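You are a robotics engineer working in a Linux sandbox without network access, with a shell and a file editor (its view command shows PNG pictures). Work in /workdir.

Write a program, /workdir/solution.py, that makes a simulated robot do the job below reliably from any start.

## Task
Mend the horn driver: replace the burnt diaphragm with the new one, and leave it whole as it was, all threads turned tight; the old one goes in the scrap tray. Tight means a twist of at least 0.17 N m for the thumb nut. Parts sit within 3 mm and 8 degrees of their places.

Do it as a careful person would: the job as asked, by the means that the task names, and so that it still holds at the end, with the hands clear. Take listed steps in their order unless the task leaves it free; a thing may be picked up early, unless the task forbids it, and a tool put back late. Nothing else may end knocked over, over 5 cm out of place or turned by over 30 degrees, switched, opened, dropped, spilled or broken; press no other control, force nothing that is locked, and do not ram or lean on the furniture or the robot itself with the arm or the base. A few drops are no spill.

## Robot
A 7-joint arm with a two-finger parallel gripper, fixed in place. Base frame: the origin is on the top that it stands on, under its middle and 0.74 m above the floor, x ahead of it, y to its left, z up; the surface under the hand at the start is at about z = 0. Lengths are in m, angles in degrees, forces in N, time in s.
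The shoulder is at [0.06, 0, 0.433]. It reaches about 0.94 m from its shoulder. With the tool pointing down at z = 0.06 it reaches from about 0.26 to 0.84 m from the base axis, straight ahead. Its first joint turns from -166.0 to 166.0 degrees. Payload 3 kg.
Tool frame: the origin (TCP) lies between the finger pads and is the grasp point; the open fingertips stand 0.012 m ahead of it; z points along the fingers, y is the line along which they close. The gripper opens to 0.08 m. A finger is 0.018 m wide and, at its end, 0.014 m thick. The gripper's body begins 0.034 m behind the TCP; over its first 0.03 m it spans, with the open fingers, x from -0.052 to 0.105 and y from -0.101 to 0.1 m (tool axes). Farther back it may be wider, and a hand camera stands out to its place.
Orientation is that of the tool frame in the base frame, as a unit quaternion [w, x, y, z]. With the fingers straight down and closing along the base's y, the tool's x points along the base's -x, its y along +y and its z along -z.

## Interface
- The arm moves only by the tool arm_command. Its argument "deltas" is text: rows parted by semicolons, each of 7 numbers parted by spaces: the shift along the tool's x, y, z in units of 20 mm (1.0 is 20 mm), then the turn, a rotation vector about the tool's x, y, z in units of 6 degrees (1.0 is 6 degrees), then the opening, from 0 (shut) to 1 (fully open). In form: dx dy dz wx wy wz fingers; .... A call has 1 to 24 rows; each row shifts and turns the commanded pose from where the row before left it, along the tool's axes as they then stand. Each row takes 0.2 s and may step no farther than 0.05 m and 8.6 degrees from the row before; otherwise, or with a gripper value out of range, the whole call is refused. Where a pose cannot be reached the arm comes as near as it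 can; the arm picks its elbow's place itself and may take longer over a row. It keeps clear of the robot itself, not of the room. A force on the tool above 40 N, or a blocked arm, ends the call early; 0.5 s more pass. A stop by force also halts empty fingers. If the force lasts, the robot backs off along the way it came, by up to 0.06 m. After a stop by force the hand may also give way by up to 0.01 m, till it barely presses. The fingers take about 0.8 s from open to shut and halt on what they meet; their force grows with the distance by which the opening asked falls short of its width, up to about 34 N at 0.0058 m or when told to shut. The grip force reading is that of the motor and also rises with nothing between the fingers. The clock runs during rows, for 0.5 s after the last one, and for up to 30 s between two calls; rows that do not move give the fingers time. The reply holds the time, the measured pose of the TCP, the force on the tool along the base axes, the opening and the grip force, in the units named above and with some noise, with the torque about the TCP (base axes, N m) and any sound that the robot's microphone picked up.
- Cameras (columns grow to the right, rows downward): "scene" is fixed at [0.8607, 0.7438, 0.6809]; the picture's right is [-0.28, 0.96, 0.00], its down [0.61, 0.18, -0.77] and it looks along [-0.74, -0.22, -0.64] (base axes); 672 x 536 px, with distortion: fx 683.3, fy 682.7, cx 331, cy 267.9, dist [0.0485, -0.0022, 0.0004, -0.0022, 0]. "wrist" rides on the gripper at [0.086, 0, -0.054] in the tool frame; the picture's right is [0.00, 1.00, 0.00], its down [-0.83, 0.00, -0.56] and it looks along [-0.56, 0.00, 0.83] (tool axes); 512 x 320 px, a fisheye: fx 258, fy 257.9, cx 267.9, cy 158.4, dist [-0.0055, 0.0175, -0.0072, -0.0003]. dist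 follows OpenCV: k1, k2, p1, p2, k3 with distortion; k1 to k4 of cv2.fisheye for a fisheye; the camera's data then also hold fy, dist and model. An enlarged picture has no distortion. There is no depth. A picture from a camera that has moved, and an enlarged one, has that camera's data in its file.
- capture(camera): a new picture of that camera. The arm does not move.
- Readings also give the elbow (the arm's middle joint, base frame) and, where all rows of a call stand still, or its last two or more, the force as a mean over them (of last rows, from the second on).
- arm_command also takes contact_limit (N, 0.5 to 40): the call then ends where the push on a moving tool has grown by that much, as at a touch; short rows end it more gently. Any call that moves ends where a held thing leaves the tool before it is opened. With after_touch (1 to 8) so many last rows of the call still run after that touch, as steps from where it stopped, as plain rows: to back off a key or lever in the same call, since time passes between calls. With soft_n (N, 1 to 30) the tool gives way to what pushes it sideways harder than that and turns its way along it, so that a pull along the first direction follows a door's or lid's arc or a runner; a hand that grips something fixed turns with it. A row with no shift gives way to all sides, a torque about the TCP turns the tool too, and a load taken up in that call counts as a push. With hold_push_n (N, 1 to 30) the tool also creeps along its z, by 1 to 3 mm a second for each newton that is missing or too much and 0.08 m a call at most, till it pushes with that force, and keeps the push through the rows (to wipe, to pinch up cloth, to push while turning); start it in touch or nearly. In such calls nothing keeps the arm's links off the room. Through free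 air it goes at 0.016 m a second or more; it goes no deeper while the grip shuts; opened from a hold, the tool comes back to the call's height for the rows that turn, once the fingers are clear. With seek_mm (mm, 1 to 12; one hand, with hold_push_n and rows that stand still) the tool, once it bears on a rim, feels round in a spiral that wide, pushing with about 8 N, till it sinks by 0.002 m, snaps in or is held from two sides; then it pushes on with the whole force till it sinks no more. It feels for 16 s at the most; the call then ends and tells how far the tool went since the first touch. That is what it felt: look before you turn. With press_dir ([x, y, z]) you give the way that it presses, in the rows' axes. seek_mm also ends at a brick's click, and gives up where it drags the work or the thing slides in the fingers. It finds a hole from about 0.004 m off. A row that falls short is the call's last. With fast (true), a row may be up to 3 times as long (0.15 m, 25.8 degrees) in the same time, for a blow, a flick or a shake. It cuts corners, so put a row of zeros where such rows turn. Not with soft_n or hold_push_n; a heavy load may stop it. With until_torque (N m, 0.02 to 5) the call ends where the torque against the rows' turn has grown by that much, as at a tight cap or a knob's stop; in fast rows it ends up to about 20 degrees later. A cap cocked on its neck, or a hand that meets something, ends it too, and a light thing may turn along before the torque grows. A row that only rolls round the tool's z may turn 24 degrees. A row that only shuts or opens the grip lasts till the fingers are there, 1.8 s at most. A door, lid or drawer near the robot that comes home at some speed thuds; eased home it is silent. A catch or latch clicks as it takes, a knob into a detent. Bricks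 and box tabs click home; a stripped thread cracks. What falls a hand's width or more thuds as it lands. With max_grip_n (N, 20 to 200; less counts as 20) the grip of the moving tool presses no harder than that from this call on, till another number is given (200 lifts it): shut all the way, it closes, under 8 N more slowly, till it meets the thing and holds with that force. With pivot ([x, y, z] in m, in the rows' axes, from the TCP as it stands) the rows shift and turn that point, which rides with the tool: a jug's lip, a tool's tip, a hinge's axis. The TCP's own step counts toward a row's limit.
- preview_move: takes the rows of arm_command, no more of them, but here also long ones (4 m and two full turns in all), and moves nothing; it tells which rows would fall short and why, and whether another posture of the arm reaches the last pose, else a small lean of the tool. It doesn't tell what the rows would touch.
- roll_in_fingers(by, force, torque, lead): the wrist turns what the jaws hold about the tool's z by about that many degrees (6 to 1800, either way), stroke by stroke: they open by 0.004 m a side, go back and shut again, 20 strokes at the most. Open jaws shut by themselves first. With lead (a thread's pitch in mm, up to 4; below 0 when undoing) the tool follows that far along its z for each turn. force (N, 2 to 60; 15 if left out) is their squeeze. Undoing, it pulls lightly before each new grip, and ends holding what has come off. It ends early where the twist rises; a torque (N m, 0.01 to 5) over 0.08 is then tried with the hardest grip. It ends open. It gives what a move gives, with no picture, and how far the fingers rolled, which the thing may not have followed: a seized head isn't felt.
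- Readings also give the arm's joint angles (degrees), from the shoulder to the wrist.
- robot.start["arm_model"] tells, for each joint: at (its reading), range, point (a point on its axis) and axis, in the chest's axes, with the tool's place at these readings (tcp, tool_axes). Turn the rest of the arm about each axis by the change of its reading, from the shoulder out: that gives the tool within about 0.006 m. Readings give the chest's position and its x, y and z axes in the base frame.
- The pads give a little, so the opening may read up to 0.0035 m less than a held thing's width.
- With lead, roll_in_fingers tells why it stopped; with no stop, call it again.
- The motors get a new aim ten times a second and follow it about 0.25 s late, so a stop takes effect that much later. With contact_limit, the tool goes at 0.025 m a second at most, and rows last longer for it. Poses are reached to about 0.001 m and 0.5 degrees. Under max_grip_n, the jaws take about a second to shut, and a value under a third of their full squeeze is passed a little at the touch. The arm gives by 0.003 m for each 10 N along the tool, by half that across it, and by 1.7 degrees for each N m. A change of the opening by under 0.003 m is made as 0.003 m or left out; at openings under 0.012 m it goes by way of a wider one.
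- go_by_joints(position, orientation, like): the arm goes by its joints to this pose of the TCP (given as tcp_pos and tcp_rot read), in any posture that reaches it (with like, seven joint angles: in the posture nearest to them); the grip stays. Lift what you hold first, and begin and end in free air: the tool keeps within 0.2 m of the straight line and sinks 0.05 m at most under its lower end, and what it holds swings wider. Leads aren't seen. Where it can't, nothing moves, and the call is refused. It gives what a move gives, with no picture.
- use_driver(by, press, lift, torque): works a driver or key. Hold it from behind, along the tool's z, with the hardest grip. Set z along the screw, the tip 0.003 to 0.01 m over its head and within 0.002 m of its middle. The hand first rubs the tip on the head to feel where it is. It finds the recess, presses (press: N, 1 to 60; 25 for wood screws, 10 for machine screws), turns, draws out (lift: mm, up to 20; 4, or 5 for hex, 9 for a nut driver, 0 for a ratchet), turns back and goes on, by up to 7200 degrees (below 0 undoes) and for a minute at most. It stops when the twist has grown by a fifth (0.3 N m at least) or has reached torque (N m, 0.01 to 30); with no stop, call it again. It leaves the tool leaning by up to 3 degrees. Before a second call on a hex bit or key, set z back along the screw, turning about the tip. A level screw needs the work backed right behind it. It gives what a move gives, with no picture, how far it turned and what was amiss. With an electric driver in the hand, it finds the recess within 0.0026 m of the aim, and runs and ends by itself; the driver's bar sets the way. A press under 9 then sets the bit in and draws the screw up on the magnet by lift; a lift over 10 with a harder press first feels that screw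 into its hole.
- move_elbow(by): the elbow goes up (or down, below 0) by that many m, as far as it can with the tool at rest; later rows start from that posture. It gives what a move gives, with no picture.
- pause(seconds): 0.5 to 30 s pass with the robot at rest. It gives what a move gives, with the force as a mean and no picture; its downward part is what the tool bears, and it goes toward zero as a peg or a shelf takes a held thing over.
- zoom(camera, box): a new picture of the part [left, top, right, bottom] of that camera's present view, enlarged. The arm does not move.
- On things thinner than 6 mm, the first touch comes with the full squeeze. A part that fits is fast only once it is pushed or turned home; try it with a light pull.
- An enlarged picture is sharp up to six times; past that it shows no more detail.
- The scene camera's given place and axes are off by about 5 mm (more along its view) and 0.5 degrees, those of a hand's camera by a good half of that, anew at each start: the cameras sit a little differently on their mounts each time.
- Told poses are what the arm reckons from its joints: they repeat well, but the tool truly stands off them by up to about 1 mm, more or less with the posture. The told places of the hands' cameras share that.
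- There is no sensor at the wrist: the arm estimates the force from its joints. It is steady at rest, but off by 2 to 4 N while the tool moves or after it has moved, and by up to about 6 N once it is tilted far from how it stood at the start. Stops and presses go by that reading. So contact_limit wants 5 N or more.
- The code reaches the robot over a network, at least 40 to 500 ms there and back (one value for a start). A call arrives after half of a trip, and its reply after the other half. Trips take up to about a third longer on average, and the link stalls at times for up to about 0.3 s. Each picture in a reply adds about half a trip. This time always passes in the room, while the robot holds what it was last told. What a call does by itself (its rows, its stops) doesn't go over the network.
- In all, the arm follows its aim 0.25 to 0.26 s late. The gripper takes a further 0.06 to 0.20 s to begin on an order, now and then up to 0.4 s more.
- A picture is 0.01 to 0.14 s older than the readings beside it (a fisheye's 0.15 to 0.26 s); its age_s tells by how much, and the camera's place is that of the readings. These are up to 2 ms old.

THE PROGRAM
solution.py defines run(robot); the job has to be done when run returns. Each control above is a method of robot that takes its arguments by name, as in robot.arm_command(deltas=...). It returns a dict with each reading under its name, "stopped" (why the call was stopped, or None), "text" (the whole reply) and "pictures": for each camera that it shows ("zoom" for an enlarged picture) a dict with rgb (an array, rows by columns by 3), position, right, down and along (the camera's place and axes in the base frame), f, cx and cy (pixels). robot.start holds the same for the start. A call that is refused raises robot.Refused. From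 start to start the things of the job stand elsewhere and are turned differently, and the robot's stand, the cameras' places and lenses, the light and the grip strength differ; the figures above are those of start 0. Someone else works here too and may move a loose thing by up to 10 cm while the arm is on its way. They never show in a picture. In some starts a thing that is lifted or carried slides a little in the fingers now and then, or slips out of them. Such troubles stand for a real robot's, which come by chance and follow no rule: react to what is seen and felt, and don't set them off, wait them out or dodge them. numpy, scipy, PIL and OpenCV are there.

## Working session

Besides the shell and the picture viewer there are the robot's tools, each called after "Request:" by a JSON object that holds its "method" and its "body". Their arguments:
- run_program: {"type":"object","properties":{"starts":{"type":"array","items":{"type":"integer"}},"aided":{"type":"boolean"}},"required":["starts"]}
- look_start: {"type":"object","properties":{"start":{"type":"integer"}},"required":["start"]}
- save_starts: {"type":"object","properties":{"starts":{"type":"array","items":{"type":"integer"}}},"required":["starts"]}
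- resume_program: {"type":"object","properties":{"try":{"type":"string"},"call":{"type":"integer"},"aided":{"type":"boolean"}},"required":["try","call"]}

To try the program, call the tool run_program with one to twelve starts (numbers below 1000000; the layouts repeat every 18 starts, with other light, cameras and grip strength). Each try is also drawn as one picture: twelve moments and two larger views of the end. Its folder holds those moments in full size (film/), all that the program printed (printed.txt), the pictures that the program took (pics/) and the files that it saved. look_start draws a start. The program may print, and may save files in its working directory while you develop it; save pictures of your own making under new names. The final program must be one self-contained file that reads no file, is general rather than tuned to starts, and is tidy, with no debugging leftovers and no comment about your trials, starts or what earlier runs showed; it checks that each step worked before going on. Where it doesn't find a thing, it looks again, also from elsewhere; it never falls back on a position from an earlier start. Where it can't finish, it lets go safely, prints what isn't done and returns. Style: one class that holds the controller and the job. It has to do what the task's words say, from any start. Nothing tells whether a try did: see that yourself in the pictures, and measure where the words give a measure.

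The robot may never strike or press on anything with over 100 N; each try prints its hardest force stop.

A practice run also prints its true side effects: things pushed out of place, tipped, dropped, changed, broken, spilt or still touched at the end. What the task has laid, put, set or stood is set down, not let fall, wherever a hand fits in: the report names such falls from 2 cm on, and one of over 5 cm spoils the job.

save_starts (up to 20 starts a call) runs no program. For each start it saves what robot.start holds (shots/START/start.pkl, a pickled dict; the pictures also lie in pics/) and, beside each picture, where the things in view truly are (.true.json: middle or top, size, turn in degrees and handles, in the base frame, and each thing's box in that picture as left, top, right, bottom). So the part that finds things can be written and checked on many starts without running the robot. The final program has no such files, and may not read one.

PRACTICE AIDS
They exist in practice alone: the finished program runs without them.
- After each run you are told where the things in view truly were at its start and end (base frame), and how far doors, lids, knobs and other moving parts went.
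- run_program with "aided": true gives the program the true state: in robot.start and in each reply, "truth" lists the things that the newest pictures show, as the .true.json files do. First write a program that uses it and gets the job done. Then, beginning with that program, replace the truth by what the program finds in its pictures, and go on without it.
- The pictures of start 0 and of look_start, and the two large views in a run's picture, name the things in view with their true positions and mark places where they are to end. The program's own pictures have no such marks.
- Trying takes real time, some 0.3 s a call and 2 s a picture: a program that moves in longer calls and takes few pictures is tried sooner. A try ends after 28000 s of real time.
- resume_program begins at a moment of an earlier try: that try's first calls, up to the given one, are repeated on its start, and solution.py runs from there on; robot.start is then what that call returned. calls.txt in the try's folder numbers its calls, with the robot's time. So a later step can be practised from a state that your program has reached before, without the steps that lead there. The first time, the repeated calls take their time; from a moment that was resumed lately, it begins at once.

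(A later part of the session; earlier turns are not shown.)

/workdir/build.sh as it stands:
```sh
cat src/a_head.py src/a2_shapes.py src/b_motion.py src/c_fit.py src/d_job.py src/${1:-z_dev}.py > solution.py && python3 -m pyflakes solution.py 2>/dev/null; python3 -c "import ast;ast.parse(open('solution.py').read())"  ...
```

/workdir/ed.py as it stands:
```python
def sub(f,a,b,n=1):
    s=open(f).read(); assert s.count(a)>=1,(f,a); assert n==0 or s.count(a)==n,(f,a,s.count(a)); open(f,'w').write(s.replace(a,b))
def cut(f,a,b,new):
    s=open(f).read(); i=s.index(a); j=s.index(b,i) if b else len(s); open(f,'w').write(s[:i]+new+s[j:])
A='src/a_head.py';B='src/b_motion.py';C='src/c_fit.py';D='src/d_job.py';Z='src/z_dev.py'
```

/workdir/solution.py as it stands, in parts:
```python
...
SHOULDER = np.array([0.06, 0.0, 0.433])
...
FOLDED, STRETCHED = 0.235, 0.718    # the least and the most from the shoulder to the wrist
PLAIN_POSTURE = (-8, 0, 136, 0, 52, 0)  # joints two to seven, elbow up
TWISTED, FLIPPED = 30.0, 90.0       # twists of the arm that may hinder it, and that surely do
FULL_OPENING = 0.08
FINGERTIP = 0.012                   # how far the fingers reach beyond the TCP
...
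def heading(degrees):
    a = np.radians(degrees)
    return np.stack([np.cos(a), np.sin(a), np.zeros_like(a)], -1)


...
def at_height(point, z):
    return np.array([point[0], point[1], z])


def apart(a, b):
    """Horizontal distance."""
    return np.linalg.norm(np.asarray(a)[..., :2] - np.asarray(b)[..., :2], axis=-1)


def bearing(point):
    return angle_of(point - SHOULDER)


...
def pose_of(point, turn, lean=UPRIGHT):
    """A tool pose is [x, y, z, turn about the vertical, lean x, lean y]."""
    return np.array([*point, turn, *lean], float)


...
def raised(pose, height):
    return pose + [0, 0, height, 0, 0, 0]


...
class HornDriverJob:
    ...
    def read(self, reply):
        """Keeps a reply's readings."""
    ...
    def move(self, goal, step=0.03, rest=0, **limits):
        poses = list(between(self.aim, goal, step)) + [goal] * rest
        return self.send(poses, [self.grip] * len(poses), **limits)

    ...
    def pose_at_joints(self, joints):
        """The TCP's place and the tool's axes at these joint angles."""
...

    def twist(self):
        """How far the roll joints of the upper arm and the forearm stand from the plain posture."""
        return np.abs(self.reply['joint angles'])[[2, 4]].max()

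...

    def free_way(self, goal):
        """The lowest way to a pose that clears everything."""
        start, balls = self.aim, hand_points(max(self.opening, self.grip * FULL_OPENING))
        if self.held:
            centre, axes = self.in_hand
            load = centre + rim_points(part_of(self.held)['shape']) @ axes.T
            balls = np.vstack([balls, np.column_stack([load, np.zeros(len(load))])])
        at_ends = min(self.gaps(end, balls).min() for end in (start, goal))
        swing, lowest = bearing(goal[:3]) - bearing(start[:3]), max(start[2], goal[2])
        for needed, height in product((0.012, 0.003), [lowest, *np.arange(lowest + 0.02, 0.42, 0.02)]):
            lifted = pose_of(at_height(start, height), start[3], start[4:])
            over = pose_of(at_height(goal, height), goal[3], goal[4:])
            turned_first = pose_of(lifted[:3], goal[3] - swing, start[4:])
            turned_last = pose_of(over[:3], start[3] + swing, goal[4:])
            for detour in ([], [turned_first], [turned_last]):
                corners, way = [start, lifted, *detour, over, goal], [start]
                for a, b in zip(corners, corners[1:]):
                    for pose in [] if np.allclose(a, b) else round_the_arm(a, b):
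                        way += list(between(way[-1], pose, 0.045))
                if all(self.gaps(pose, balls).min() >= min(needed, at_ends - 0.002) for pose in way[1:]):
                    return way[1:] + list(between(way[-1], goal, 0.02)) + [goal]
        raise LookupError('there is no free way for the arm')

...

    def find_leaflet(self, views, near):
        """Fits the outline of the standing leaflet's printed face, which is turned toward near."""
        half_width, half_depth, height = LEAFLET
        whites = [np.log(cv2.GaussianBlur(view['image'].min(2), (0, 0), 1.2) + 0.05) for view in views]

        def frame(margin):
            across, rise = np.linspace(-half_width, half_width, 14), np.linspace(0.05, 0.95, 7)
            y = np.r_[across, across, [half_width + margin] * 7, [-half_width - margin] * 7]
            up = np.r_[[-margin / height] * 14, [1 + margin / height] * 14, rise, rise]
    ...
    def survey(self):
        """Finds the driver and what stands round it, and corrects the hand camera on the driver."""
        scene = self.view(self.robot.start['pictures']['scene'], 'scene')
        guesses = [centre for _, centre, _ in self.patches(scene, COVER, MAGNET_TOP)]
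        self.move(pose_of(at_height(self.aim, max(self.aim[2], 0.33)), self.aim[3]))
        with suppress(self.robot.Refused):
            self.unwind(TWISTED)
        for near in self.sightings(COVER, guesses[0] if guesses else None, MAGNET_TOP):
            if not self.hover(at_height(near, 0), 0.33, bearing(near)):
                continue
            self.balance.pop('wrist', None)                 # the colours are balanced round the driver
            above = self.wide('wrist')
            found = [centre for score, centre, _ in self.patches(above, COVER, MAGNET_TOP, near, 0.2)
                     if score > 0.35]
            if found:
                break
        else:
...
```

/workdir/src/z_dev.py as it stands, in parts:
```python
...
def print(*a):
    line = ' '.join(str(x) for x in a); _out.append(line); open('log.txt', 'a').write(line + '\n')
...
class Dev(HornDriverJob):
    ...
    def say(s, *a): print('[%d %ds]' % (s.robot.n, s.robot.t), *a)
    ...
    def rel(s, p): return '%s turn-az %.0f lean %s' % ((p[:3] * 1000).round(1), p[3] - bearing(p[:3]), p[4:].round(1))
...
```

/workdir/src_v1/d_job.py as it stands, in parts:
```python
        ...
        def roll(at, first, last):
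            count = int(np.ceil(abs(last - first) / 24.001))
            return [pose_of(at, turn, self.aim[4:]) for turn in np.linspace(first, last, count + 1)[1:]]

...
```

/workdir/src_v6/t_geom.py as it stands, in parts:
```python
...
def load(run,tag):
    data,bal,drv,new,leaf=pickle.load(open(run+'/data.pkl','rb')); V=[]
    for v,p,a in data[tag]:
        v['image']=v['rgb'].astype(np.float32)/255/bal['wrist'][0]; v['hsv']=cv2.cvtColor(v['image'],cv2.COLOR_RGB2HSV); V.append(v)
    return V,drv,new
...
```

```bash
cd /workdir && cat runs/052_start109/printed.txt
```

```text
out [22.6, -61.7, 82.0, 133.2, 63.8, 76.5, 70.6] [-0.1375, 0.4378, 0.3312] [-0.223, -0.029, 0.593] [] None [1.6, -1.2, 1.0]
swing [49.1, -63.3, 73.3, 129.0, 58.9, 85.2, 71.8] [-0.3084, 0.3077, 0.3993] [-0.1779, -0.1539, 0.596] [] None [1.4, -0.5, 1.4]
swing [67.9, -66.5, 72.9, 128.6, 60.9, 87.8, 70.4] [-0.3915, 0.1634, 0.3992] [-0.118, -0.2299, 0.581] [] None [1.5, -0.1, 0.3]
swing [84.9, -69.4, 72.3, 128.7, 63.1, 90.0, 69.1] [-0.4198, 0.0163, 0.3986] [-0.0442, -0.279, 0.5681] [] None [1.7, 0.3, 0.6]
[ 85. -51.  72.  97.  42.  67.  46.] [85.4, -49.9, 72.9, 97.5, 40.5, 65.9, 46.8] [-0.5701, -0.0538, 0.6365] [-0.0369, -0.219, 0.6551] [] None [1.7, -0.1, 1.7]
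[ 85. -33.  72.  66.  21.  43.  23.] [84.2, -33.5, 72.2, 65.6, 21.7, 44.0, 22.8] [-0.5549, -0.118, 0.9954] [-0.0339, -0.1448, 0.7099] [] None [1.7, 1.7, 1.3]
[ 85. -15.  72.  35.   0.  20.   0.] [81.5, -15.4, 74.1, 33.8, 2.7, 20.5, -1.0] [-0.2881, -0.0902, 1.3001] [-0.028, -0.05, 0.744] [] None [1.3, 1.0, 1.5]
[ 71. -15.  37.  34.   1.  20.  -0.] [74.6, -15.4, 35.1, 35.8, -1.2, 19.5, 0.5] [-0.1255, 0.1077, 1.346] [0.0091, -0.0049, 0.7561] [] None [0.0, 2.5, 1.4]
[ 60. -15.   0.  35.   0.  20.   0.] [60.5, -15.4, -0.1, 35.5, -0.3, 20.2, 0.0] [0.1179, 0.1007, 1.3635] [0.0579, -0.0041, 0.76] [] None [1.3, 2.7, 3.0]
[ 60. -13.  -0.  69.  -0.  31.   0.] [57.4, -13.1, 2.1, 69.3, 1.4, 30.7, -0.8] [0.3001, 0.4199, 1.1409] [0.0621, 0.009, 0.7599] [] None [1.1, -1.0, 1.3]
[ 60. -10.  -0. 102.  -0.  41.   0.] [54.2, -10.5, 5.4, 102.5, 1.7, 41.6, -1.4] [0.369, 0.5389, 0.7493] [0.0669, 0.0231, 0.7591] [] None [0.9, -0.5, -1.0]
[ 60.  -8.   0. 136.   0.  52.   0.] [55.9, -8.2, 4.0, 136.2, 0.8, 51.9, -0.6] [0.2993, 0.4142, 0.3789] [0.0759, 0.0338, 0.758] [] None [1.6, -0.3, 0.8]
```

```bash
cd /workdir && python3 - <<'E'
from ed import *
sub(A,"""PLAIN_POSTURE = (-8, 0, 136, 0, 52, 0)  # joints two to seven, elbow up
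""","""PLAIN_POSTURE = (-8, 0, 136, 0, 52, 0)  # joints two to seven, elbow up
STANDING = (-15, 0, 35, 0, 20, 0)       # so upright that the arm turns past the robot's own mast
""")
cut(B,"    def twist(self):","    def free_way(self","""    def go_to_posture(self, goal):
        \"\"\"Turns the joints to these angles in short stages; the hand has to be high up.\"\"\"
        start = np.array(self.reply['joint angles'])
        for joints in np.linspace(start, goal, int(np.abs(goal - start).max() / 40) + 2)[1:]:
            point, axes = self.pose_at_joints(joints)
            orientation = np.roll(Rotation.from_matrix(axes).as_quat(), 1)
            self.read(self.robot.go_by_joints(position=point.tolist(), orientation=orientation.tolist(),
                                              like=joints.tolist()))
            self.aim = self.pose.copy()

    def twist(self):
        \"\"\"How far the roll joints of the upper arm and the forearm stand from the plain posture.\"\"\"
        return np.abs(self.reply['joint angles'])[[2, 4]].max()

    def unwind(self, limit):
        \"\"\"Restores the plain posture, high above the table, if the twist is that large; tells if so.\"\"\"
        if self.twist() < limit:
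            return False
        way = bearing(self.aim[:3])
        if self.aim[2] < 0.3:
            high = at_height(self.aim, 0.38) + max(0.48 - apart(self.aim, SHOULDER), 0) * heading(way)
            self.move(raised(self.aim, 0.03))
            self.move(pose_of(high, self.aim[3], 45 * heading(way - 90)[:2]), contact_limit=12)
        if self.pose[2] < 0.29:
            return False
        self.go_to_posture([np.clip(way, -80, 80), *PLAIN_POSTURE])
        return self.twist() < limit

    def unhook(self):
        \"\"\"Frees an arm that lies round the mast behind it: it swings past, stands up and turns back.\"\"\"
        way, turn = bearing(self.aim[:3]), self.aim[3]
        if way < 90 or self.twist() < TWISTED:
            return
        for swing in np.linspace(0, 178 - way, 5):
            point = at_height(SHOULDER + 0.48 * heading(way + swing), 0.4)
            if self.move(pose_of(point, turn + swing), contact_limit=12):
                return
            if swing == 0 and self.reply['elbow'][0] > -0.12:       # the elbow is free to come forward
                return
        first, _, third = self.reply['joint angles'][:3]
        for posture in ([first, STANDING[0], third, *STANDING[2:]], [60, *STANDING], [60, *PLAIN_POSTURE]):
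            self.go_to_posture(posture)

""")
sub(C,"""        with suppress(self.robot.Refused):
            self.unwind(TWISTED)
""","""        with suppress(self.robot.Refused):
            self.unhook()
            self.unwind(TWISTED)
""")
sub(Z,"    def find_leaflet(s","""    def unhook(s):
        j = s.reply['joint angles']
        try: return super().unhook()
        finally:
            if j != s.reply['joint angles']: s.say('UNHOOK', j, '->', s.reply['joint angles'], s.rel(s.pose))
    def find_leaflet(s""")
E
sh build.sh z_final && awk 'length>110' solution.py; sh build.sh z_dev; grep -h UNWIND runs/045_start*/log.txt | cut -c1-200
```

```text
1504 solution.py
1605 solution.py
[4 6s] UNWIND 30.0 [61.6, -25.1, 36.0, 153.3, 19.5, 48.9, 81.9] -> [80.5, -7.8, -0.5, 135.9, -0.1, 52.1, -0.1] [143.3 472.  378.4] turn-az 0 lean [-0.2  0. ]
```

Request:
{"method": "save_starts", "body": {"starts": [127,145,163,181,199,217,235,253,131,149,167,185,203,221,133,151,169,187,205,223]}}

```text
shots/127: start.pkl, pics/000_scene.true.json, pics/000_wrist.true.json
shots/145: start.pkl, pics/000_scene.true.json, pics/000_wrist.true.json
shots/163: start.pkl, pics/000_scene.true.json, pics/000_wrist.true.json
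shots/181: start.pkl, pics/000_scene.true.json, pics/000_wrist.true.json
shots/199: start.pkl, pics/000_scene.true.json, pics/000_wrist.true.json
shots/217: start.pkl, pics/000_scene.true.json, pics/000_wrist.true.json
shots/235: start.pkl, pics/000_scene.true.json, pics/000_wrist.true.json
shots/253: start.pkl, pics/000_scene.true.json, pics/000_wrist.true.json
shots/131: start.pkl, pics/000_scene.true.json, pics/000_wrist.true.json
shots/149: start.pkl, pics/000_scene.true.json, pics/000_wrist.true.json
shots/167: start.pkl, pics/000_scene.true.json, pics/000_wrist.true.json
shots/185: start.pkl, pics/000_scene.true.json, pics/000_wrist.true.json
shots/203: start.pkl, pics/000_scene.true.json, pics/000_wrist.true.json
shots/221: start.pkl, pics/000_scene.true.json, pics/000_wrist.true.json
shots/133: start.pkl, pics/000_scene.true.json, pics/000_wrist.true.json
shots/151: start.pkl, pics/000_scene.true.json, pics/000_wrist.true.json
shots/169: start.pkl, pics/000_scene.true.json, pics/000_wrist.true.json
shots/187: start.pkl, pics/000_scene.true.json, pics/000_wrist.true.json
shots/205: start.pkl, pics/000_scene.true.json, pics/000_wrist.true.json
shots/223: start.pkl, pics/000_scene.true.json, pics/000_wrist.true.json
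```

Request:
{"method": "save_starts", "body": {"starts": [300,301,302,303,304,305,306,307,308,309,310,311,312,313,314,315,316,317,318,319]}}

```text
shots/300: start.pkl, pics/000_scene.true.json, pics/000_wrist.true.json
shots/301: start.pkl, pics/000_scene.true.json, pics/000_wrist.true.json
shots/302: start.pkl, pics/000_scene.true.json, pics/000_wrist.true.json
shots/303: start.pkl, pics/000_scene.true.json, pics/000_wrist.true.json
shots/304: start.pkl, pics/000_scene.true.json, pics/000_wrist.true.json
shots/305: start.pkl, pics/000_scene.true.json, pics/000_wrist.true.json
shots/306: start.pkl, pics/000_scene.true.json, pics/000_wrist.true.json
shots/307: start.pkl, pics/000_scene.true.json, pics/000_wrist.true.json
shots/308: start.pkl, pics/000_scene.true.json, pics/000_wrist.true.json
shots/309: start.pkl, pics/000_scene.true.json, pics/000_wrist.true.json
shots/310: start.pkl, pics/000_scene.true.json, pics/000_wrist.true.json
shots/311: start.pkl, pics/000_scene.true.json, pics/000_wrist.true.json
shots/312: start.pkl, pics/000_scene.true.json, pics/000_wrist.true.json
shots/313: start.pkl, pics/000_scene.true.json, pics/000_wrist.true.json
shots/314: start.pkl, pics/000_scene.true.json, pics/000_wrist.true.json
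shots/315: start.pkl, pics/000_scene.true.json, pics/000_wrist.true.json
shots/316: start.pkl, pics/000_scene.true.json, pics/000_wrist.true.json
shots/317: start.pkl, pics/000_scene.true.json, pics/000_wrist.true.json
shots/318: start.pkl, pics/000_scene.true.json, pics/000_wrist.true.json
shots/319: start.pkl, pics/000_scene.true.json, pics/000_wrist.true.json
```

Request:
{"method": "save_starts", "body": {"starts": [320,321,322,323,324,325,326,327,328,329,330,331,332,333,334,335,336,337,338,339]}}

```text
shots/320: start.pkl, pics/000_scene.true.json, pics/000_wrist.true.json
shots/321: start.pkl, pics/000_scene.true.json, pics/000_wrist.true.json
shots/322: start.pkl, pics/000_scene.true.json, pics/000_wrist.true.json
shots/323: start.pkl, pics/000_scene.true.json, pics/000_wrist.true.json
shots/324: start.pkl, pics/000_scene.true.json, pics/000_wrist.true.json
shots/325: start.pkl, pics/000_scene.true.json, pics/000_wrist.true.json
shots/326: start.pkl, pics/000_scene.true.json, pics/000_wrist.true.json
shots/327: start.pkl, pics/000_scene.true.json, pics/000_wrist.true.json
shots/328: start.pkl, pics/000_scene.true.json, pics/000_wrist.true.json
shots/329: start.pkl, pics/000_scene.true.json, pics/000_wrist.true.json
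shots/330: start.pkl, pics/000_scene.true.json, pics/000_wrist.true.json
shots/331: start.pkl, pics/000_scene.true.json, pics/000_wrist.true.json
shots/332: start.pkl, pics/000_scene.true.json, pics/000_wrist.true.json
shots/333: start.pkl, pics/000_scene.true.json, pics/000_wrist.true.json
shots/334: start.pkl, pics/000_scene.true.json, pics/000_wrist.true.json
shots/335: start.pkl, pics/000_scene.true.json, pics/000_wrist.true.json
shots/336: start.pkl, pics/000_scene.true.json, pics/000_wrist.true.json
start 337: the simulator could not run this start; take another
shots/338: start.pkl, pics/000_scene.true.json, pics/000_wrist.true.json
shots/339: start.pkl, pics/000_scene.true.json, pics/000_wrist.true.json
```

Request:
{"method": "save_starts", "body": {"starts": [340,341,342,343,344,345,346,347,348,349,350,351,352,353,354,355,356,357,358,359]}}

```text
shots/340: start.pkl, pics/000_scene.true.json, pics/000_wrist.true.json
shots/341: start.pkl, pics/000_scene.true.json, pics/000_wrist.true.json
shots/342: start.pkl, pics/000_scene.true.json, pics/000_wrist.true.json
shots/343: start.pkl, pics/000_scene.true.json, pics/000_wrist.true.json
shots/344: start.pkl, pics/000_scene.true.json, pics/000_wrist.true.json
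shots/345: start.pkl, pics/000_scene.true.json, pics/000_wrist.true.json
shots/346: start.pkl, pics/000_scene.true.json, pics/000_wrist.true.json
shots/347: start.pkl, pics/000_scene.true.json, pics/000_wrist.true.json
shots/348: start.pkl, pics/000_scene.true.json, pics/000_wrist.true.json
shots/349: start.pkl, pics/000_scene.true.json, pics/000_wrist.true.json
shots/350: start.pkl, pics/000_scene.true.json, pics/000_wrist.true.json
shots/351: start.pkl, pics/000_scene.true.json, pics/000_wrist.true.json
shots/352: start.pkl, pics/000_scene.true.json, pics/000_wrist.true.json
shots/353: start.pkl, pics/000_scene.true.json, pics/000_wrist.true.json
shots/354: start.pkl, pics/000_scene.true.json, pics/000_wrist.true.json
shots/355: start.pkl, pics/000_scene.true.json, pics/000_wrist.true.json
shots/356: start.pkl, pics/000_scene.true.json, pics/000_wrist.true.json
shots/357: start.pkl, pics/000_scene.true.json, pics/000_wrist.true.json
shots/358: start.pkl, pics/000_scene.true.json, pics/000_wrist.true.json
shots/359: start.pkl, pics/000_scene.true.json, pics/000_wrist.true.json
```

```bash
cd /workdir; python3 - <<'E'
import pickle,glob,numpy as np
for f in sorted(glob.glob('shots/*/start.pkl'),key=lambda f:int(f.split('/')[1])):
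    n=int(f.split('/')[1]); d=pickle.load(open(f,'rb')); p=d['tcp_pos']; q=d['joint angles']
    b=np.degrees(np.arctan2(p[1],p[0]-0.06))
    if n>100 and (abs(q[2])>15 or abs(q[4])>15 or abs(b)>95): print(n,n%18,'bearing %.0f r %.2f z %.2f'%(b,np.hypot(p[0]-0.06,p[1]),p[2]),q,d['elbow'])
E
```

```text
109 1 bearing 114 r 0.36 z 0.33 [52.6, -51.5, 63.6, 156.6, 51.3, 64.4, 75.7] [-0.135, -0.134, 0.6581]
113 5 bearing 97 r 0.39 z 0.35 [61.6, -25.0, 36.0, 153.3, 19.4, 48.9, 81.9] [-0.018, -0.0422, 0.7481]
151 7 bearing 100 r 0.46 z 0.31 [59.6, -6.4, 40.4, 143.8, 6.2, 41.1, 95.2] [0.028, 0.0509, 0.754]
167 5 bearing 102 r 0.42 z 0.33 [52.3, -20.2, 50.6, 149.4, 21.8, 45.9, 85.5] [-0.0268, -0.008, 0.748]
199 1 bearing 111 r 0.53 z 0.26 [128.9, 12.6, -17.5, 130.5, 6.3, 37.5, 107.0] [-0.012, 0.1292, 0.724]
217 1 bearing 116 r 0.51 z 0.26 [129.3, 8.7, -12.8, 135.5, 3.3, 36.1, 114.0] [-0.006, 0.1098, 0.733]
235 1 bearing 103 r 0.42 z 0.35 [61.1, -19.9, 42.7, 148.3, 18.1, 48.0, 89.7] [-0.0131, -0.0171, 0.751]
301 13 bearing -20 r 0.43 z 0.35 [6.4, -15.9, -26.6, 146.9, -9.4, 47.8, -12.9] [0.049, -0.038, 0.757]
303 15 bearing -14 r 0.43 z 0.32 [16.3, -12.4, -30.6, 149.0, -9.4, 42.1, -6.7] [0.0729, -0.04, 0.7569]
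304 16 bearing -9 r 0.40 z 0.29 [6.2, -11.8, -15.5, 154.5, -5.2, 37.1, -4.8] [0.0751, -0.021, 0.759]
305 17 bearing -16 r 0.43 z 0.32 [15.5, -13.0, -31.9, 148.7, -10.1, 42.8, -8.4] [0.069, -0.043, 0.7571]
313 7 bearing 94 r 0.42 z 0.29 [57.2, -10.8, 38.5, 151.9, 11.2, 37.1, 86.4] [0.019, 0.0311, 0.7559]
314 8 bearing 99 r 0.38 z 0.32 [62.7, -24.2, 38.1, 156.4, 21.1, 45.0, 83.0] [-0.0171, -0.039, 0.7481]
324 0 bearing 103 r 0.51 z 0.27 [123.8, 8.9, -20.6, 134.3, 5.2, 37.4, 99.3] [0.0142, 0.1199, 0.7331]
329 5 bearing 103 r 0.51 z 0.26 [122.8, 9.5, -19.8, 135.4, 5.5, 35.8, 98.8] [0.0139, 0.123, 0.7321]
335 11 bearing 93 r 0.46 z 0.34 [61.2, -9.1, 31.4, 142.7, 6.6, 45.2, 87.6] [0.0319, 0.038, 0.756]
346 4 bearing -100 r 0.56 z 0.30 [-99.1, 11.2, -1.3, 124.1, 0.4, 44.6, -100.7] [0.036, -0.14, 0.7269]
349 7 bearing 110 r 0.46 z 0.35 [63.4, -12.4, 46.3, 141.4, 12.1, 47.9, 101.0] [0.001, 0.016, 0.7541]
353 11 bearing 92 r 0.37 z 0.31 [66.2, -21.5, 27.4, 158.6, 14.6, 41.6, 80.8] [0.006, -0.0279, 0.754]
354 12 bearing 102 r 0.44 z 0.28 [66.3, -4.0, 36.3, 148.5, 3.9, 34.6, 99.1] [0.0328, 0.06, 0.7531]
359 17 bearing -25 r 0.43 z 0.35 [12.4, -17.6, -37.4, 146.2, -14.2, 48.8, -14.3] [0.038, -0.0559, 0.7539]
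```

Request:
{"method": "run_program", "body": {"starts": [109,167,217,349,314,359,346,235], "aided": true}}

```text
start 109: the program ran to its end; ended at 1381 s after 632 calls; force stops 0; side effects: none; picture: runs/057_start109/film.png
truly, at the start (base frame, m): new diaphragm middle [0.228, 0.715, 0.007], turned -153.0 degrees; driver cover middle [0.281, 0.6, 0.063], turned -90.0 degrees; thumb nut middle [0.326, 0.6, 0.073], turned -90.0 degrees; thumb nut middle [0.257, 0.64, 0.073], turned -90.0 degrees; thumb nut middle [0.257, 0.56, 0.073], turned -90.0 degrees; scrap top [0.3, 0.3, 0.004], turned -94.0 degrees
truly, at the end (base frame, m): driver cover middle [0.282, 0.599, 0.063], turned -90.0 degrees; thumb nut middle [0.326, 0.599, 0.072], turned 155.0 degrees; thumb nut middle [0.257, 0.639, 0.072], turned -66.0 degrees; thumb nut middle [0.258, 0.559, 0.072], turned 178.0 degrees; burnt diaphragm middle [0.298, 0.301, 0.011], turned -78.0 degrees; scrap top [0.3, 0.3, 0.004], turned -94.0 degrees; driver magnet middle [0.28, 0.599, 0.033], turned -90.0 degrees; driver leaflet middle [0.551, 0.644, 0.133], turned -105.0 degrees; cork rest middle [0.27, 0.83, 0.009], turned -82.0 degrees; scrap tray middle [0.3, 0.3, 0.014], turned -94.0 degrees
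Setback: this hold on the new diaphragm does not suit its seat.
Setback: the first nut slipped out of the fingers.
Setback: the first nut sits askew in the fingers.
Setback: the first nut slipped out of the fingers.
The driver is mended.

start 167: the program ran to its end; ended at 1210 s after 499 calls; force stops 0; side effects: none; picture: runs/057_start167/film.png
truly, at the start (base frame, m): new diaphragm middle [0.421, 0.581, 0.007], turned -163.0 degrees; driver cover middle [0.281, 0.6, 0.063], turned -90.0 degrees; thumb nut middle [0.326, 0.6, 0.073], turned -90.0 degrees; thumb nut middle [0.257, 0.64, 0.073], turned -90.0 degrees; thumb nut middle [0.257, 0.56, 0.073], turned -90.0 degrees; scrap top [0.3, 0.3, 0.004], turned -94.0 degrees
truly, at the end (base frame, m): driver cover middle [0.279, 0.6, 0.063], turned -89.0 degrees; thumb nut middle [0.325, 0.6, 0.072], turned 160.0 degrees; thumb nut middle [0.256, 0.639, 0.072], turned -94.0 degrees; thumb nut middle [0.257, 0.56, 0.072], turned 176.0 degrees; burnt diaphragm middle [0.3, 0.3, 0.011], turned -78.0 degrees; scrap top [0.3, 0.3, 0.004], turned -94.0 degrees; driver magnet middle [0.279, 0.6, 0.033], turned -89.0 degrees; driver leaflet middle [0.594, 0.559, 0.133], turned -98.0 degrees; cork rest middle [0.27, 0.83, 0.009], turned -82.0 degrees; scrap tray middle [0.3, 0.3, 0.014], turned -94.0 degrees
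The driver is mended.

start 217: the program ran to its end; ended at 1191 s after 523 calls; force stops 0; side effects: none; picture: runs/057_start217/film.png
truly, at the start (base frame, m): new diaphragm middle [0.228, 0.715, 0.007], turned -153.0 degrees; driver cover middle [0.281, 0.6, 0.063], turned -90.0 degrees; thumb nut middle [0.326, 0.6, 0.073], turned -90.0 degrees; thumb nut middle [0.257, 0.64, 0.073], turned -90.0 degrees; thumb nut middle [0.257, 0.56, 0.073], turned -90.0 degrees; scrap top [0.3, 0.3, 0.004], turned -94.0 degrees
truly, at the end (base frame, m): driver cover middle [0.281, 0.599, 0.063], turned -90.0 degrees; thumb nut middle [0.326, 0.598, 0.072], turned 162.0 degrees; thumb nut middle [0.257, 0.638, 0.072], turned -98.0 degrees; thumb nut middle [0.257, 0.559, 0.072], turned 175.0 degrees; burnt diaphragm middle [0.299, 0.3, 0.011], turned -78.0 degrees; scrap top [0.3, 0.3, 0.004], turned -94.0 degrees; driver magnet middle [0.28, 0.599, 0.033], turned -90.0 degrees; driver leaflet middle [0.551, 0.644, 0.133], turned -105.0 degrees; cork rest middle [0.27, 0.83, 0.009], turned -82.0 degrees; scrap tray middle [0.3, 0.3, 0.014], turned -94.0 degrees
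Setback: this hold on the new diaphragm does not suit its seat.
The driver is mended.

start 349: the program ran to its end; ended at 1476 s after 598 calls; force stops 0; side effects: none; picture: runs/057_start349/film.png
truly, at the start (base frame, m): new diaphragm middle [0.24, 0.752, 0.007], turned -69.0 degrees; driver cover middle [0.281, 0.5, 0.063], turned -90.0 degrees; thumb nut middle [0.326, 0.5, 0.073], turned -90.0 degrees; thumb nut middle [0.257, 0.54, 0.073], turned -90.0 degrees; thumb nut middle [0.257, 0.46, 0.073], turned -90.0 degrees; scrap top [0.3, 0.2, 0.004], turned -94.0 degrees
truly, at the end (base frame, m): driver cover middle [0.28, 0.499, 0.063], turned -89.0 degrees; thumb nut middle [0.325, 0.5, 0.072], turned -176.0 degrees; thumb nut middle [0.256, 0.538, 0.072], turned -170.0 degrees; thumb nut middle [0.257, 0.459, 0.072], turned 177.0 degrees; burnt diaphragm middle [0.299, 0.199, 0.011], turned -120.0 degrees; scrap top [0.3, 0.2, 0.004], turned -94.0 degrees; driver magnet middle [0.279, 0.499, 0.033], turned -89.0 degrees; driver leaflet middle [0.555, 0.511, 0.133], turned -106.0 degrees; cork rest middle [0.208, 0.669, 0.009], turned -49.0 degrees; scrap tray middle [0.3, 0.2, 0.014], turned -94.0 degrees
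Setback: the first nut slipped out of the fingers.
Setback: the new diaphragm sits askew in the fingers.
Setback: the cover slipped out of the fingers.
The driver is mended.

start 314: the program ran to its end; ended at 1253 s after 553 calls; force stops 0; side effects: none; picture: runs/057_start314/film.png
truly, at the start (base frame, m): new diaphragm middle [0.552, 0.465, 0.007], turned 39.0 degrees; driver cover middle [0.41, 0.509, 0.063], turned -135.0 degrees; thumb nut middle [0.443, 0.477, 0.073], turned -135.0 degrees; thumb nut middle [0.422, 0.554, 0.073], turned -135.0 degrees; thumb nut middle [0.366, 0.497, 0.073], turned -135.0 degrees; scrap top [0.212, 0.283, 0.004], turned -139.0 degrees; scrap tray middle [0.212, 0.283, 0.014], turned -139.0 degrees
truly, at the end (base frame, m): driver cover middle [0.408, 0.507, 0.063], turned -134.0 degrees; thumb nut middle [0.44, 0.475, 0.072], turned 127.0 degrees; thumb nut middle [0.419, 0.552, 0.072], turned 91.0 degrees; thumb nut middle [0.363, 0.495, 0.072], turned 143.0 degrees; burnt diaphragm middle [0.211, 0.282, 0.011], turned -163.0 degrees; scrap top [0.212, 0.283, 0.004], turned -139.0 degrees; driver magnet middle [0.407, 0.507, 0.033], turned -134.0 degrees; driver leaflet middle [0.657, 0.331, 0.133], turned -141.0 degrees; cork rest middle [0.566, 0.679, 0.009], turned -127.0 degrees; scrap tray middle [0.212, 0.283, 0.014], turned -139.0 degrees
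Setback: the new diaphragm sits askew in the fingers.
The driver is mended.

start 359: the program ran to its end; ended at 1277 s after 529 calls; force stops 0; side effects: none; picture: runs/057_start359/film.png
truly, at the start (base frame, m): new diaphragm middle [0.668, -0.19, 0.007], turned -52.0 degrees; driver cover middle [0.438, -0.128, 0.063], turned 135.0 degrees; thumb nut middle [0.406, -0.16, 0.073], turned 135.0 degrees; thumb nut middle [0.483, -0.139, 0.073], turned 135.0 degrees; thumb nut middle [0.427, -0.083, 0.073], turned 135.0 degrees; scrap top [0.212, 0.071, 0.004], turned 131.0 degrees; driver magnet middle [0.438, -0.127, 0.033], turned 135.0 degrees; driver leaflet middle [0.274, -0.346, 0.133], turned 118.0 degrees; cork rest middle [0.616, -0.145, 0.009], turned 141.0 degrees
truly, at the end (base frame, m): driver cover middle [0.437, -0.13, 0.063], turned 133.0 degrees; thumb nut middle [0.404, -0.16, 0.072], turned 11.0 degrees; thumb nut middle [0.481, -0.142, 0.072], turned 57.0 degrees; thumb nut middle [0.426, -0.084, 0.072], turned 119.0 degrees; burnt diaphragm middle [0.2, 0.07, 0.011], turned 174.0 degrees; scrap top [0.212, 0.071, 0.004], turned 131.0 degrees; driver magnet middle [0.437, -0.129, 0.033], turned 133.0 degrees; cork rest middle [0.616, -0.145, 0.009], turned 141.0 degrees; driver leaflet middle [0.274, -0.346, 0.133], turned 118.0 degrees; scrap tray middle [0.212, 0.071, 0.014], turned 131.0 degrees
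The driver is mended.

start 346: the program ran to its end; ended at 1264 s after 552 calls; force stops 1, the hardest at 40 N; side effects: none; picture: runs/057_start346/film.png
truly, at the start (base frame, m): new diaphragm middle [0.32, -0.637, 0.007], turned -81.0 degrees; driver cover middle [0.22, -0.4, 0.063], turned 90.0 degrees; thumb nut middle [0.174, -0.4, 0.073], turned 90.0 degrees; thumb nut middle [0.243, -0.44, 0.073], turned 90.0 degrees; thumb nut middle [0.243, -0.36, 0.073], turned 90.0 degrees; scrap top [0.2, -0.1, 0.004], turned 86.0 degrees; driver leaflet middle [-0.088, -0.45, 0.133], turned 95.0 degrees; driver magnet middle [0.22, -0.4, 0.033], turned 90.0 degrees; cork rest middle [0.286, -0.562, 0.009], turned 72.0 degrees
truly, at the end (base frame, m): driver cover middle [0.218, -0.398, 0.063], turned 90.0 degrees; thumb nut middle [0.173, -0.399, 0.072], turned -14.0 degrees; thumb nut middle [0.242, -0.439, 0.072], turned 12.0 degrees; thumb nut middle [0.242, -0.359, 0.072], turned 4.0 degrees; burnt diaphragm middle [0.2, -0.1, 0.011], turned -113.0 degrees; scrap top [0.2, -0.1, 0.004], turned 86.0 degrees; driver magnet middle [0.219, -0.399, 0.033], turned 90.0 degrees; cork rest middle [0.286, -0.562, 0.009], turned 72.0 degrees; driver leaflet middle [-0.088, -0.45, 0.133], turned 95.0 degrees; scrap tray middle [0.2, -0.1, 0.014], turned 86.0 degrees
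Setback: the fingers did not close on the nut.
The driver is mended.

start 235: the program ran to its end; ended at 1329 s after 575 calls; force stops 0; side effects: none; picture: runs/057_start235/film.png
truly, at the start (base frame, m): new diaphragm middle [0.228, 0.715, 0.007], turned -153.0 degrees; driver cover middle [0.281, 0.6, 0.063], turned -90.0 degrees; thumb nut middle [0.326, 0.6, 0.073], turned -90.0 degrees; thumb nut middle [0.257, 0.64, 0.073], turned -90.0 degrees; thumb nut middle [0.257, 0.56, 0.073], turned -90.0 degrees; scrap top [0.3, 0.3, 0.004], turned -94.0 degrees
truly, at the end (base frame, m): driver cover middle [0.281, 0.598, 0.063], turned -86.0 degrees; thumb nut middle [0.326, 0.601, 0.072], turned 167.0 degrees; thumb nut middle [0.254, 0.637, 0.072], turned -95.0 degrees; thumb nut middle [0.259, 0.557, 0.072], turned -120.0 degrees; burnt diaphragm middle [0.299, 0.3, 0.011], turned -74.0 degrees; scrap top [0.3, 0.3, 0.004], turned -94.0 degrees; driver magnet middle [0.28, 0.598, 0.033], turned -86.0 degrees; driver leaflet middle [0.551, 0.644, 0.133], turned -105.0 degrees; cork rest middle [0.27, 0.83, 0.009], turned -82.0 degrees; scrap tray middle [0.3, 0.3, 0.014], turned -94.0 degrees
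Setback: the first nut slipped out of the fingers.
Setback: this hold on the new diaphragm does not suit its seat.
The driver is mended.
```

```bash
cd /workdir && grep -h "UNWIND\|UNHOOK" runs/057_start*/log.txt | cut -c1-200; grep -v elbow runs/057_start346/log.txt | grep -B8 -A12 "did not close" | cut -c1-400
```

```text
[14 46s] UNHOOK [52.6, -51.5, 63.6, 156.6, 51.3, 64.4, 75.7] -> [55.8, -8.0, 4.1, 136.1, 0.9, 51.9, -0.8] [300.2 414.7 378.9] turn-az 0 lean [0.1 0.1]
[2 6s] UNHOOK [52.4, -20.5, 50.5, 149.3, 21.9, 46.2, 85.4] -> [47.5, -15.6, 52.3, 133.8, 14.7, 56.7, 90.5] [-37.8 470.  400.2] turn-az -102 lean [ 0. -0.]
[5 11s] UNWIND 30.0 [47.5, -15.6, 52.3, 133.8, 14.7, 56.7, 90.5] -> [80.3, -8.0, -0.2, 136.1, -0.4, 52.0, 0.1] [142.9 471.8 378.6] turn-az 0 lean [-0.  -0.3]
[2 6s] UNHOOK [61.1, -19.9, 42.7, 148.3, 18.1, 48.0, 89.7] -> [56.9, -13.4, 44.9, 133.9, 11.3, 56.2, 94.6] [-50.9 467.1 400.3] turn-az -103 lean [ 0. -0.]
[5 11s] UNWIND 30.0 [56.9, -13.4, 44.9, 133.9, 11.3, 56.2, 94.6] -> [80.0, -8.0, 0.0, 136.1, 0.0, 52.0, -0.3] [143.3 471.5 378.5] turn-az 0 lean [ 0. -0.]
[2 7s] UNHOOK [62.9, -25.2, 37.6, 156.1, 21.3, 46.3, 82.8] -> [55.5, -12.7, 41.7, 134.0, 10.4, 56.0, 90.7] [-11.7 474.8 400.1] turn-az -99 lean [0.  0.2]
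[5 12s] UNWIND 30.0 [55.5, -12.7, 41.7, 134.0, 10.4, 56.0, 90.7] -> [81.6, -7.9, -1.5, 135.9, -0.2, 52.3, 0.3] [143.  471.5 378.8] turn-az -0 lean [-0.1  0.2]
[2 5s] UNHOOK [63.4, -12.4, 46.3, 141.4, 12.1, 47.9, 101.0] -> [62.8, -13.7, 45.6, 134.0, 11.7, 56.3, 101.1] [-103.9  450.7  400.4] turn-az -110 lean [-0.1  0. ]
[5 11s] UNWIND 30.0 [62.8, -13.7, 45.6, 134.0, 11.7, 56.3, 101.1] -> [80.2, -7.9, -0.3, 136.0, 0.3, 52.0, -0.1] [143.5 471.8 378.7] turn-az -0 lean [-0.1  0.2]
[2 3s] UNWIND 30.0 [12.4, -17.6, -37.4, 146.2, -14.2, 48.8, -14.3] -> [-25.0, -8.0, -0.1, 136.0, 0.2, 51.9, -0.3] [ 494.5 -202.8  379.2] turn-az 0 lean [ 0.1 -0.1]
(1.9 -5 -0.10)(1.9 -5 0.00)(2.3 -6 -0.16)(2.4 -6 -0.12)(2.3 -5 -0.01)(1.9 -6 -0.19)(2.2 -5 -0.10)(2.2 -6 -0.19)(2.1 -5 -0.12)(0.6 4 -0.07)[63 154s] take first nut precheck 0.88 open 0.025 grip 38.3 F [-1.1, 0.2, 4.1]
[66 158s] held first nut [ 0.3  0.2 -0.3] lean [0.1 1.9] yaw -100.3 sup 0.89 open 0.025
[71 168s] lower first nut [ 379.9 -399.6   25.2] turn-az 180 lean [1.5 1.1] above 0.3 miss [0.6 0.4 0.2]
[74 172s] shows first nut [ 380.1 -399.3   25.5] yaw 28.5 tilt 0.0 sup 0.85 true [ 380. -400.   16.] yaw -35.0 tilt 0
[74 172s] == step put_aside second nut
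[79 183s] driver [ 219.7 -399.5    0. ] yaw -29.4 tilt 0.0 sup 0.91 pins 0.0 true [ 220. -400.   33.] yaw 90.0 tilt 0
(-0.2 -6 -0.08)[88 198s] take second nut precheck 0.91 open 0.0238 grip 38.2 F [-0.8, -0.5, -5.6]
   ! 90 arm_command stopped in row 9: the force on the tool passed its limit at 40 N (the  F [-1.6, -0.8, 1.7]
Setback: the fingers did not close on the nut.
[96 211s] driver [ 219.6 -399.5    0. ] yaw -29.3 tilt 0.0 sup 0.86 pins 0.0 true [ 220. -400.   33.] yaw 90.0 tilt 0
(2.3 -5 -0.05)(1.8 -4 -0.14)(2.3 -4 -0.09)(1.9 -4 -0.02)(1.9 -5 -0.10)(2.3 -7 -0.14)(2.2 -5 -0.14)(1.9 -6 -0.10)(0.7 1 -0.18)[118 280s] take second nut precheck 0.86 open 0.025 grip 37.4 F [-2.0, -0.6, 1.4]
[121 283s] held second nut [ 0.   0.4 -0.1] lean [-0.1 -1.1] yaw -89.0 sup 0.93 open 0.025
[125 293s] lower second nut [ 393.5 -322.2   25.4] turn-az 130 lean [-1.1  0.2] above 0.4 miss [ 0.1 -0.  -0.1]
[128 296s] shows second nut [ 393.2 -321.9   25.5] yaw -3.2 tilt 0.0 sup 0.94 true [ 393. -322.   16.] yaw -72.0 tilt 0
[128 296s] == step put_aside third nut
[133 306s] driver [ 219.3 -399.6    0. ] yaw -29.6 tilt 0.0 sup 0.92 pins 0.0 true [ 220. -400.   33.] yaw 90.0 tilt 0
(1.2 -5 -0.15)(1.1 -4 -0.13)(0.6 -2 -0.08)[146 336s] take third nut precheck 0.92 open 0.0237 grip 38.3 F [-1.9, -0.9, -1.6]
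(1.7 -4 -0.15)(1.5 -6 -0.04)(1.3 -1 -0.09)(1.4 -7 -0.04)(1.7 -4 -0.19)(1.5 -5 -0.12)(-0.6 -0 -0.15)[161 386s] take third nut precheck 0.92 open 0.0242 grip 37.8 F [-2.4, 0.0, -0.1]
[164 390s] held third nut [ 0.3 -0.1 -0. ] lean [-0.3  0.4] yaw -95.8 sup 0.81 open 0.0242
[170 402s] lower third nut [ 392.8 -476.6   25.5] turn-az 150 lean [0.4 0.4] above 0.9 miss [-0.3  0.3  0.2]
[173 406s] shows third nut [ 393.3 -476.    25.5] yaw -0.7 tilt 0.0 sup 0.93 true [ 393. -476.   16.] yaw -69.0 tilt 0
```

View /workdir/runs/057_start346/film.png

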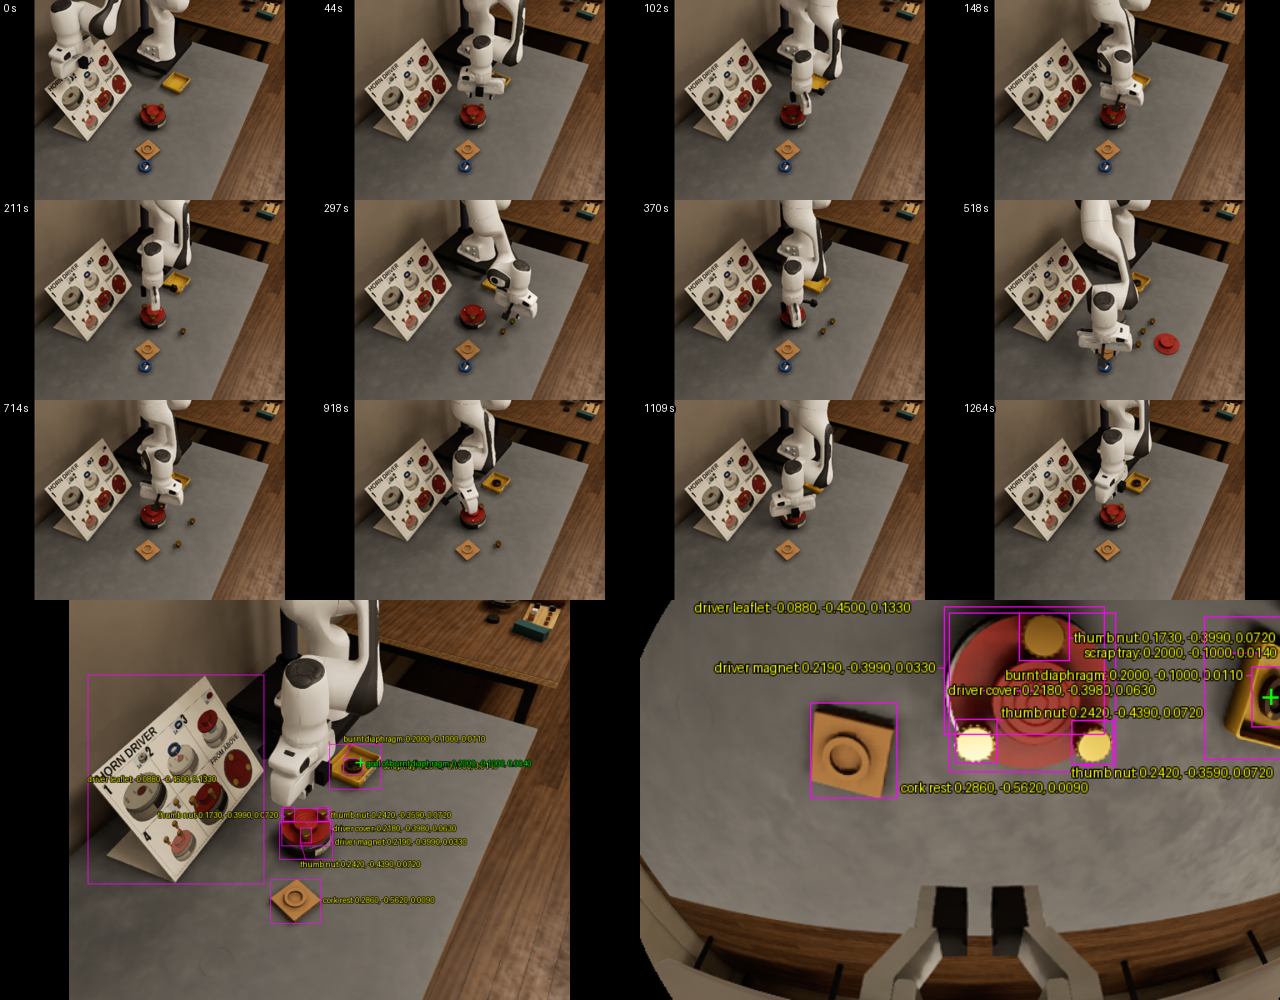

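```bash
cd /workdir && awk '$1>=78 && $1<=102' runs/057_start346/joints.txt; sed -n 78,102p runs/057_start346/calls.txt; grep -n "elbow" runs/057_start346/log.txt | head -20 | cut -c1-200
```

```text
78 arm_command [-44.3, 20.3, -18.7, 147.7, 25.7, 14.5, 56.4] [0.2202, -0.4007, 0.1423] [0.1721, -0.1471, 0.702] [-0.7, 0.5, 1.7]
80 arm_command [-53.3, 22.0, -14.7, 149.2, 28.7, 10.9, 51.8] [0.174, -0.4008, 0.1255] [0.1582, -0.167, 0.696] [0.2, -0.6, 2.8]
81 arm_command [-55.5, 24.4, -12.0, 148.3, 30.7, 9.3, 50.1] [0.174, -0.4005, 0.1128] [0.1608, -0.1779, 0.688] [-1.9, -1.2, 1.4]
82 arm_command [-55.7, 24.5, -11.8, 148.2, 30.8, 9.1, 50.0] [0.1741, -0.4004, 0.1118] [0.1609, -0.1789, 0.687] [-1.4, -1.7, 1.6]
83 arm_command [-56.7, 24.6, -10.9, 148.2, 31.6, 9.2, 49.5] [0.1736, -0.3996, 0.1111] [0.159, -0.18, 0.6869] [-1.3, -1.9, 2.0]
84 arm_command [-57.7, 24.5, -10.0, 148.4, 32.1, 8.4, 48.4] [0.1731, -0.4, 0.1112] [0.157, -0.1809, 0.687] [-0.8, -1.1, 2.8]
85 arm_command [-55.9, 24.7, -11.6, 148.2, 31.1, 8.9, 49.8] [0.1737, -0.4, 0.111] [0.1609, -0.1791, 0.6859] [-1.1, -0.5, 2.3]
86 arm_command [-59.6, 28.9, -7.4, 146.4, 33.6, 6.1, 47.5] [0.1741, -0.4003, 0.0879] [0.164, -0.1991, 0.67] [-1.3, 0.1, 2.2]
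87 arm_command [-59.7, 28.9, -7.4, 146.4, 33.6, 6.0, 47.5] [0.1739, -0.4001, 0.0881] [0.164, -0.1991, 0.67] [-2.1, 1.3, 2.6]
88 arm_command [-104.0, 31.2, 19.3, 143.5, -56.2, 12.3, -120.9] [0.174, -0.4, 0.0894] [0.0311, -0.2299, 0.663] [-0.8, -0.5, -5.6]
89 arm_command [-103.7, 31.2, 19.1, 143.5, -56.1, 12.2, -120.5] [0.174, -0.4, 0.0894] [0.032, -0.2299, 0.663] [-0.8, 0.6, 1.0]
90 arm_command [-78.8, 28.4, 1.8, 147.8, -13.4, 4.1, -28.5] [0.1728, -0.4002, 0.0868] [0.1062, -0.2181, 0.672] [-1.6, -0.8, 1.7]
91 arm_command [-78.8, 28.4, 1.7, 147.8, -13.4, 4.1, -28.5] [0.1727, -0.4002, 0.0867] [0.1062, -0.2181, 0.672] [-1.5, -0.7, 1.7]
92 arm_command [-82.2, 19.7, 5.6, 150.7, -11.4, 10.2, -30.3] [0.1733, -0.4001, 0.1314] [0.093, -0.1808, 0.7029] [-0.5, -0.3, -0.3]
93 arm_command [-82.2, 19.6, 5.6, 150.7, -11.4, 10.2, -30.3] [0.1734, -0.4001, 0.1317] [0.093, -0.1808, 0.7029] [-0.6, 0.5, 1.4]
95 arm_command [-50.8, 19.9, -13.3, 148.2, 20.6, 13.1, 59.7] [0.2196, -0.3997, 0.1395] [0.161, -0.154, 0.703] [-1.0, -0.1, 1.5]
97 arm_command [-59.2, 21.7, -10.0, 149.8, 23.1, 9.6, 55.4] [0.1735, -0.4003, 0.1239] [0.146, -0.1718, 0.697] [-0.8, -0.1, 1.4]
98 arm_command [-61.1, 24.0, -7.9, 149.0, 24.6, 7.8, 54.1] [0.1735, -0.4, 0.1114] [0.148, -0.183, 0.6883] [-0.2, 0.5, 1.4]
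99 arm_command [-61.1, 24.2, -7.8, 148.9, 24.9, 7.7, 54.4] [0.1734, -0.3999, 0.1105] [0.149, -0.1839, 0.688] [0.4, 0.4, 0.9]
100 arm_command [-64.2, 28.5, -4.4, 147.2, 26.6, 4.8, 52.6] [0.1734, -0.4002, 0.0879] [0.1512, -0.2041, 0.6709] [-0.1, -0.8, 2.6]
101 arm_command [-64.2, 28.5, -4.4, 147.2, 26.6, 4.8, 52.6] [0.1734, -0.4005, 0.0882] [0.1512, -0.2041, 0.6709] [0.3, -1.2, 2.2]
102 arm_command [-107.0, 32.0, 21.7, 143.1, -59.6, 13.1, -118.7] [0.174, -0.3991, 0.0889] [0.0211, -0.2311, 0.6609] [1.3, 3.0, -5.3]
78 183.4 s arm_command
79 183.6 s zoom
80 185.7 s arm_command
81 187.1 s arm_command
82 188.2 s arm_command
83 189.3 s arm_command
84 190.4 s arm_command
85 191.5 s arm_command
86 193.8 s arm_command
87 195.5 s arm_command
88 198.4 s arm_command
89 199.8 s arm_command
90 202.5 s arm_command
91 203.8 s arm_command
92 205.4 s arm_command
93 206.7 s arm_command
94 206.9 s preview_move
95 211.1 s arm_command
96 211.2 s zoom
97 213.3 s arm_command
98 214.8 s arm_command
99 215.9 s arm_command
100 218.2 s arm_command
101 219.9 s arm_command
102 222.8 s arm_command
3:   elbow [-11.4, 31.8, -46.2, 144.0, 61.7, 25.7, 26.1] -> [-38.3, 22.3, -23.0, 147.4, 35.7, 14.7, 43.7] None
4:   ! 30 move_elbow row 1
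31:   elbow [-117.8, 37.2, 42.5, 134.9, -58.7, 28.8, -122.0] -> [-97.4, 29.2, 24.1, 137.5, -37.6, 19.4, -135.7] None
32:   ! 166 move_elbow row 1
```

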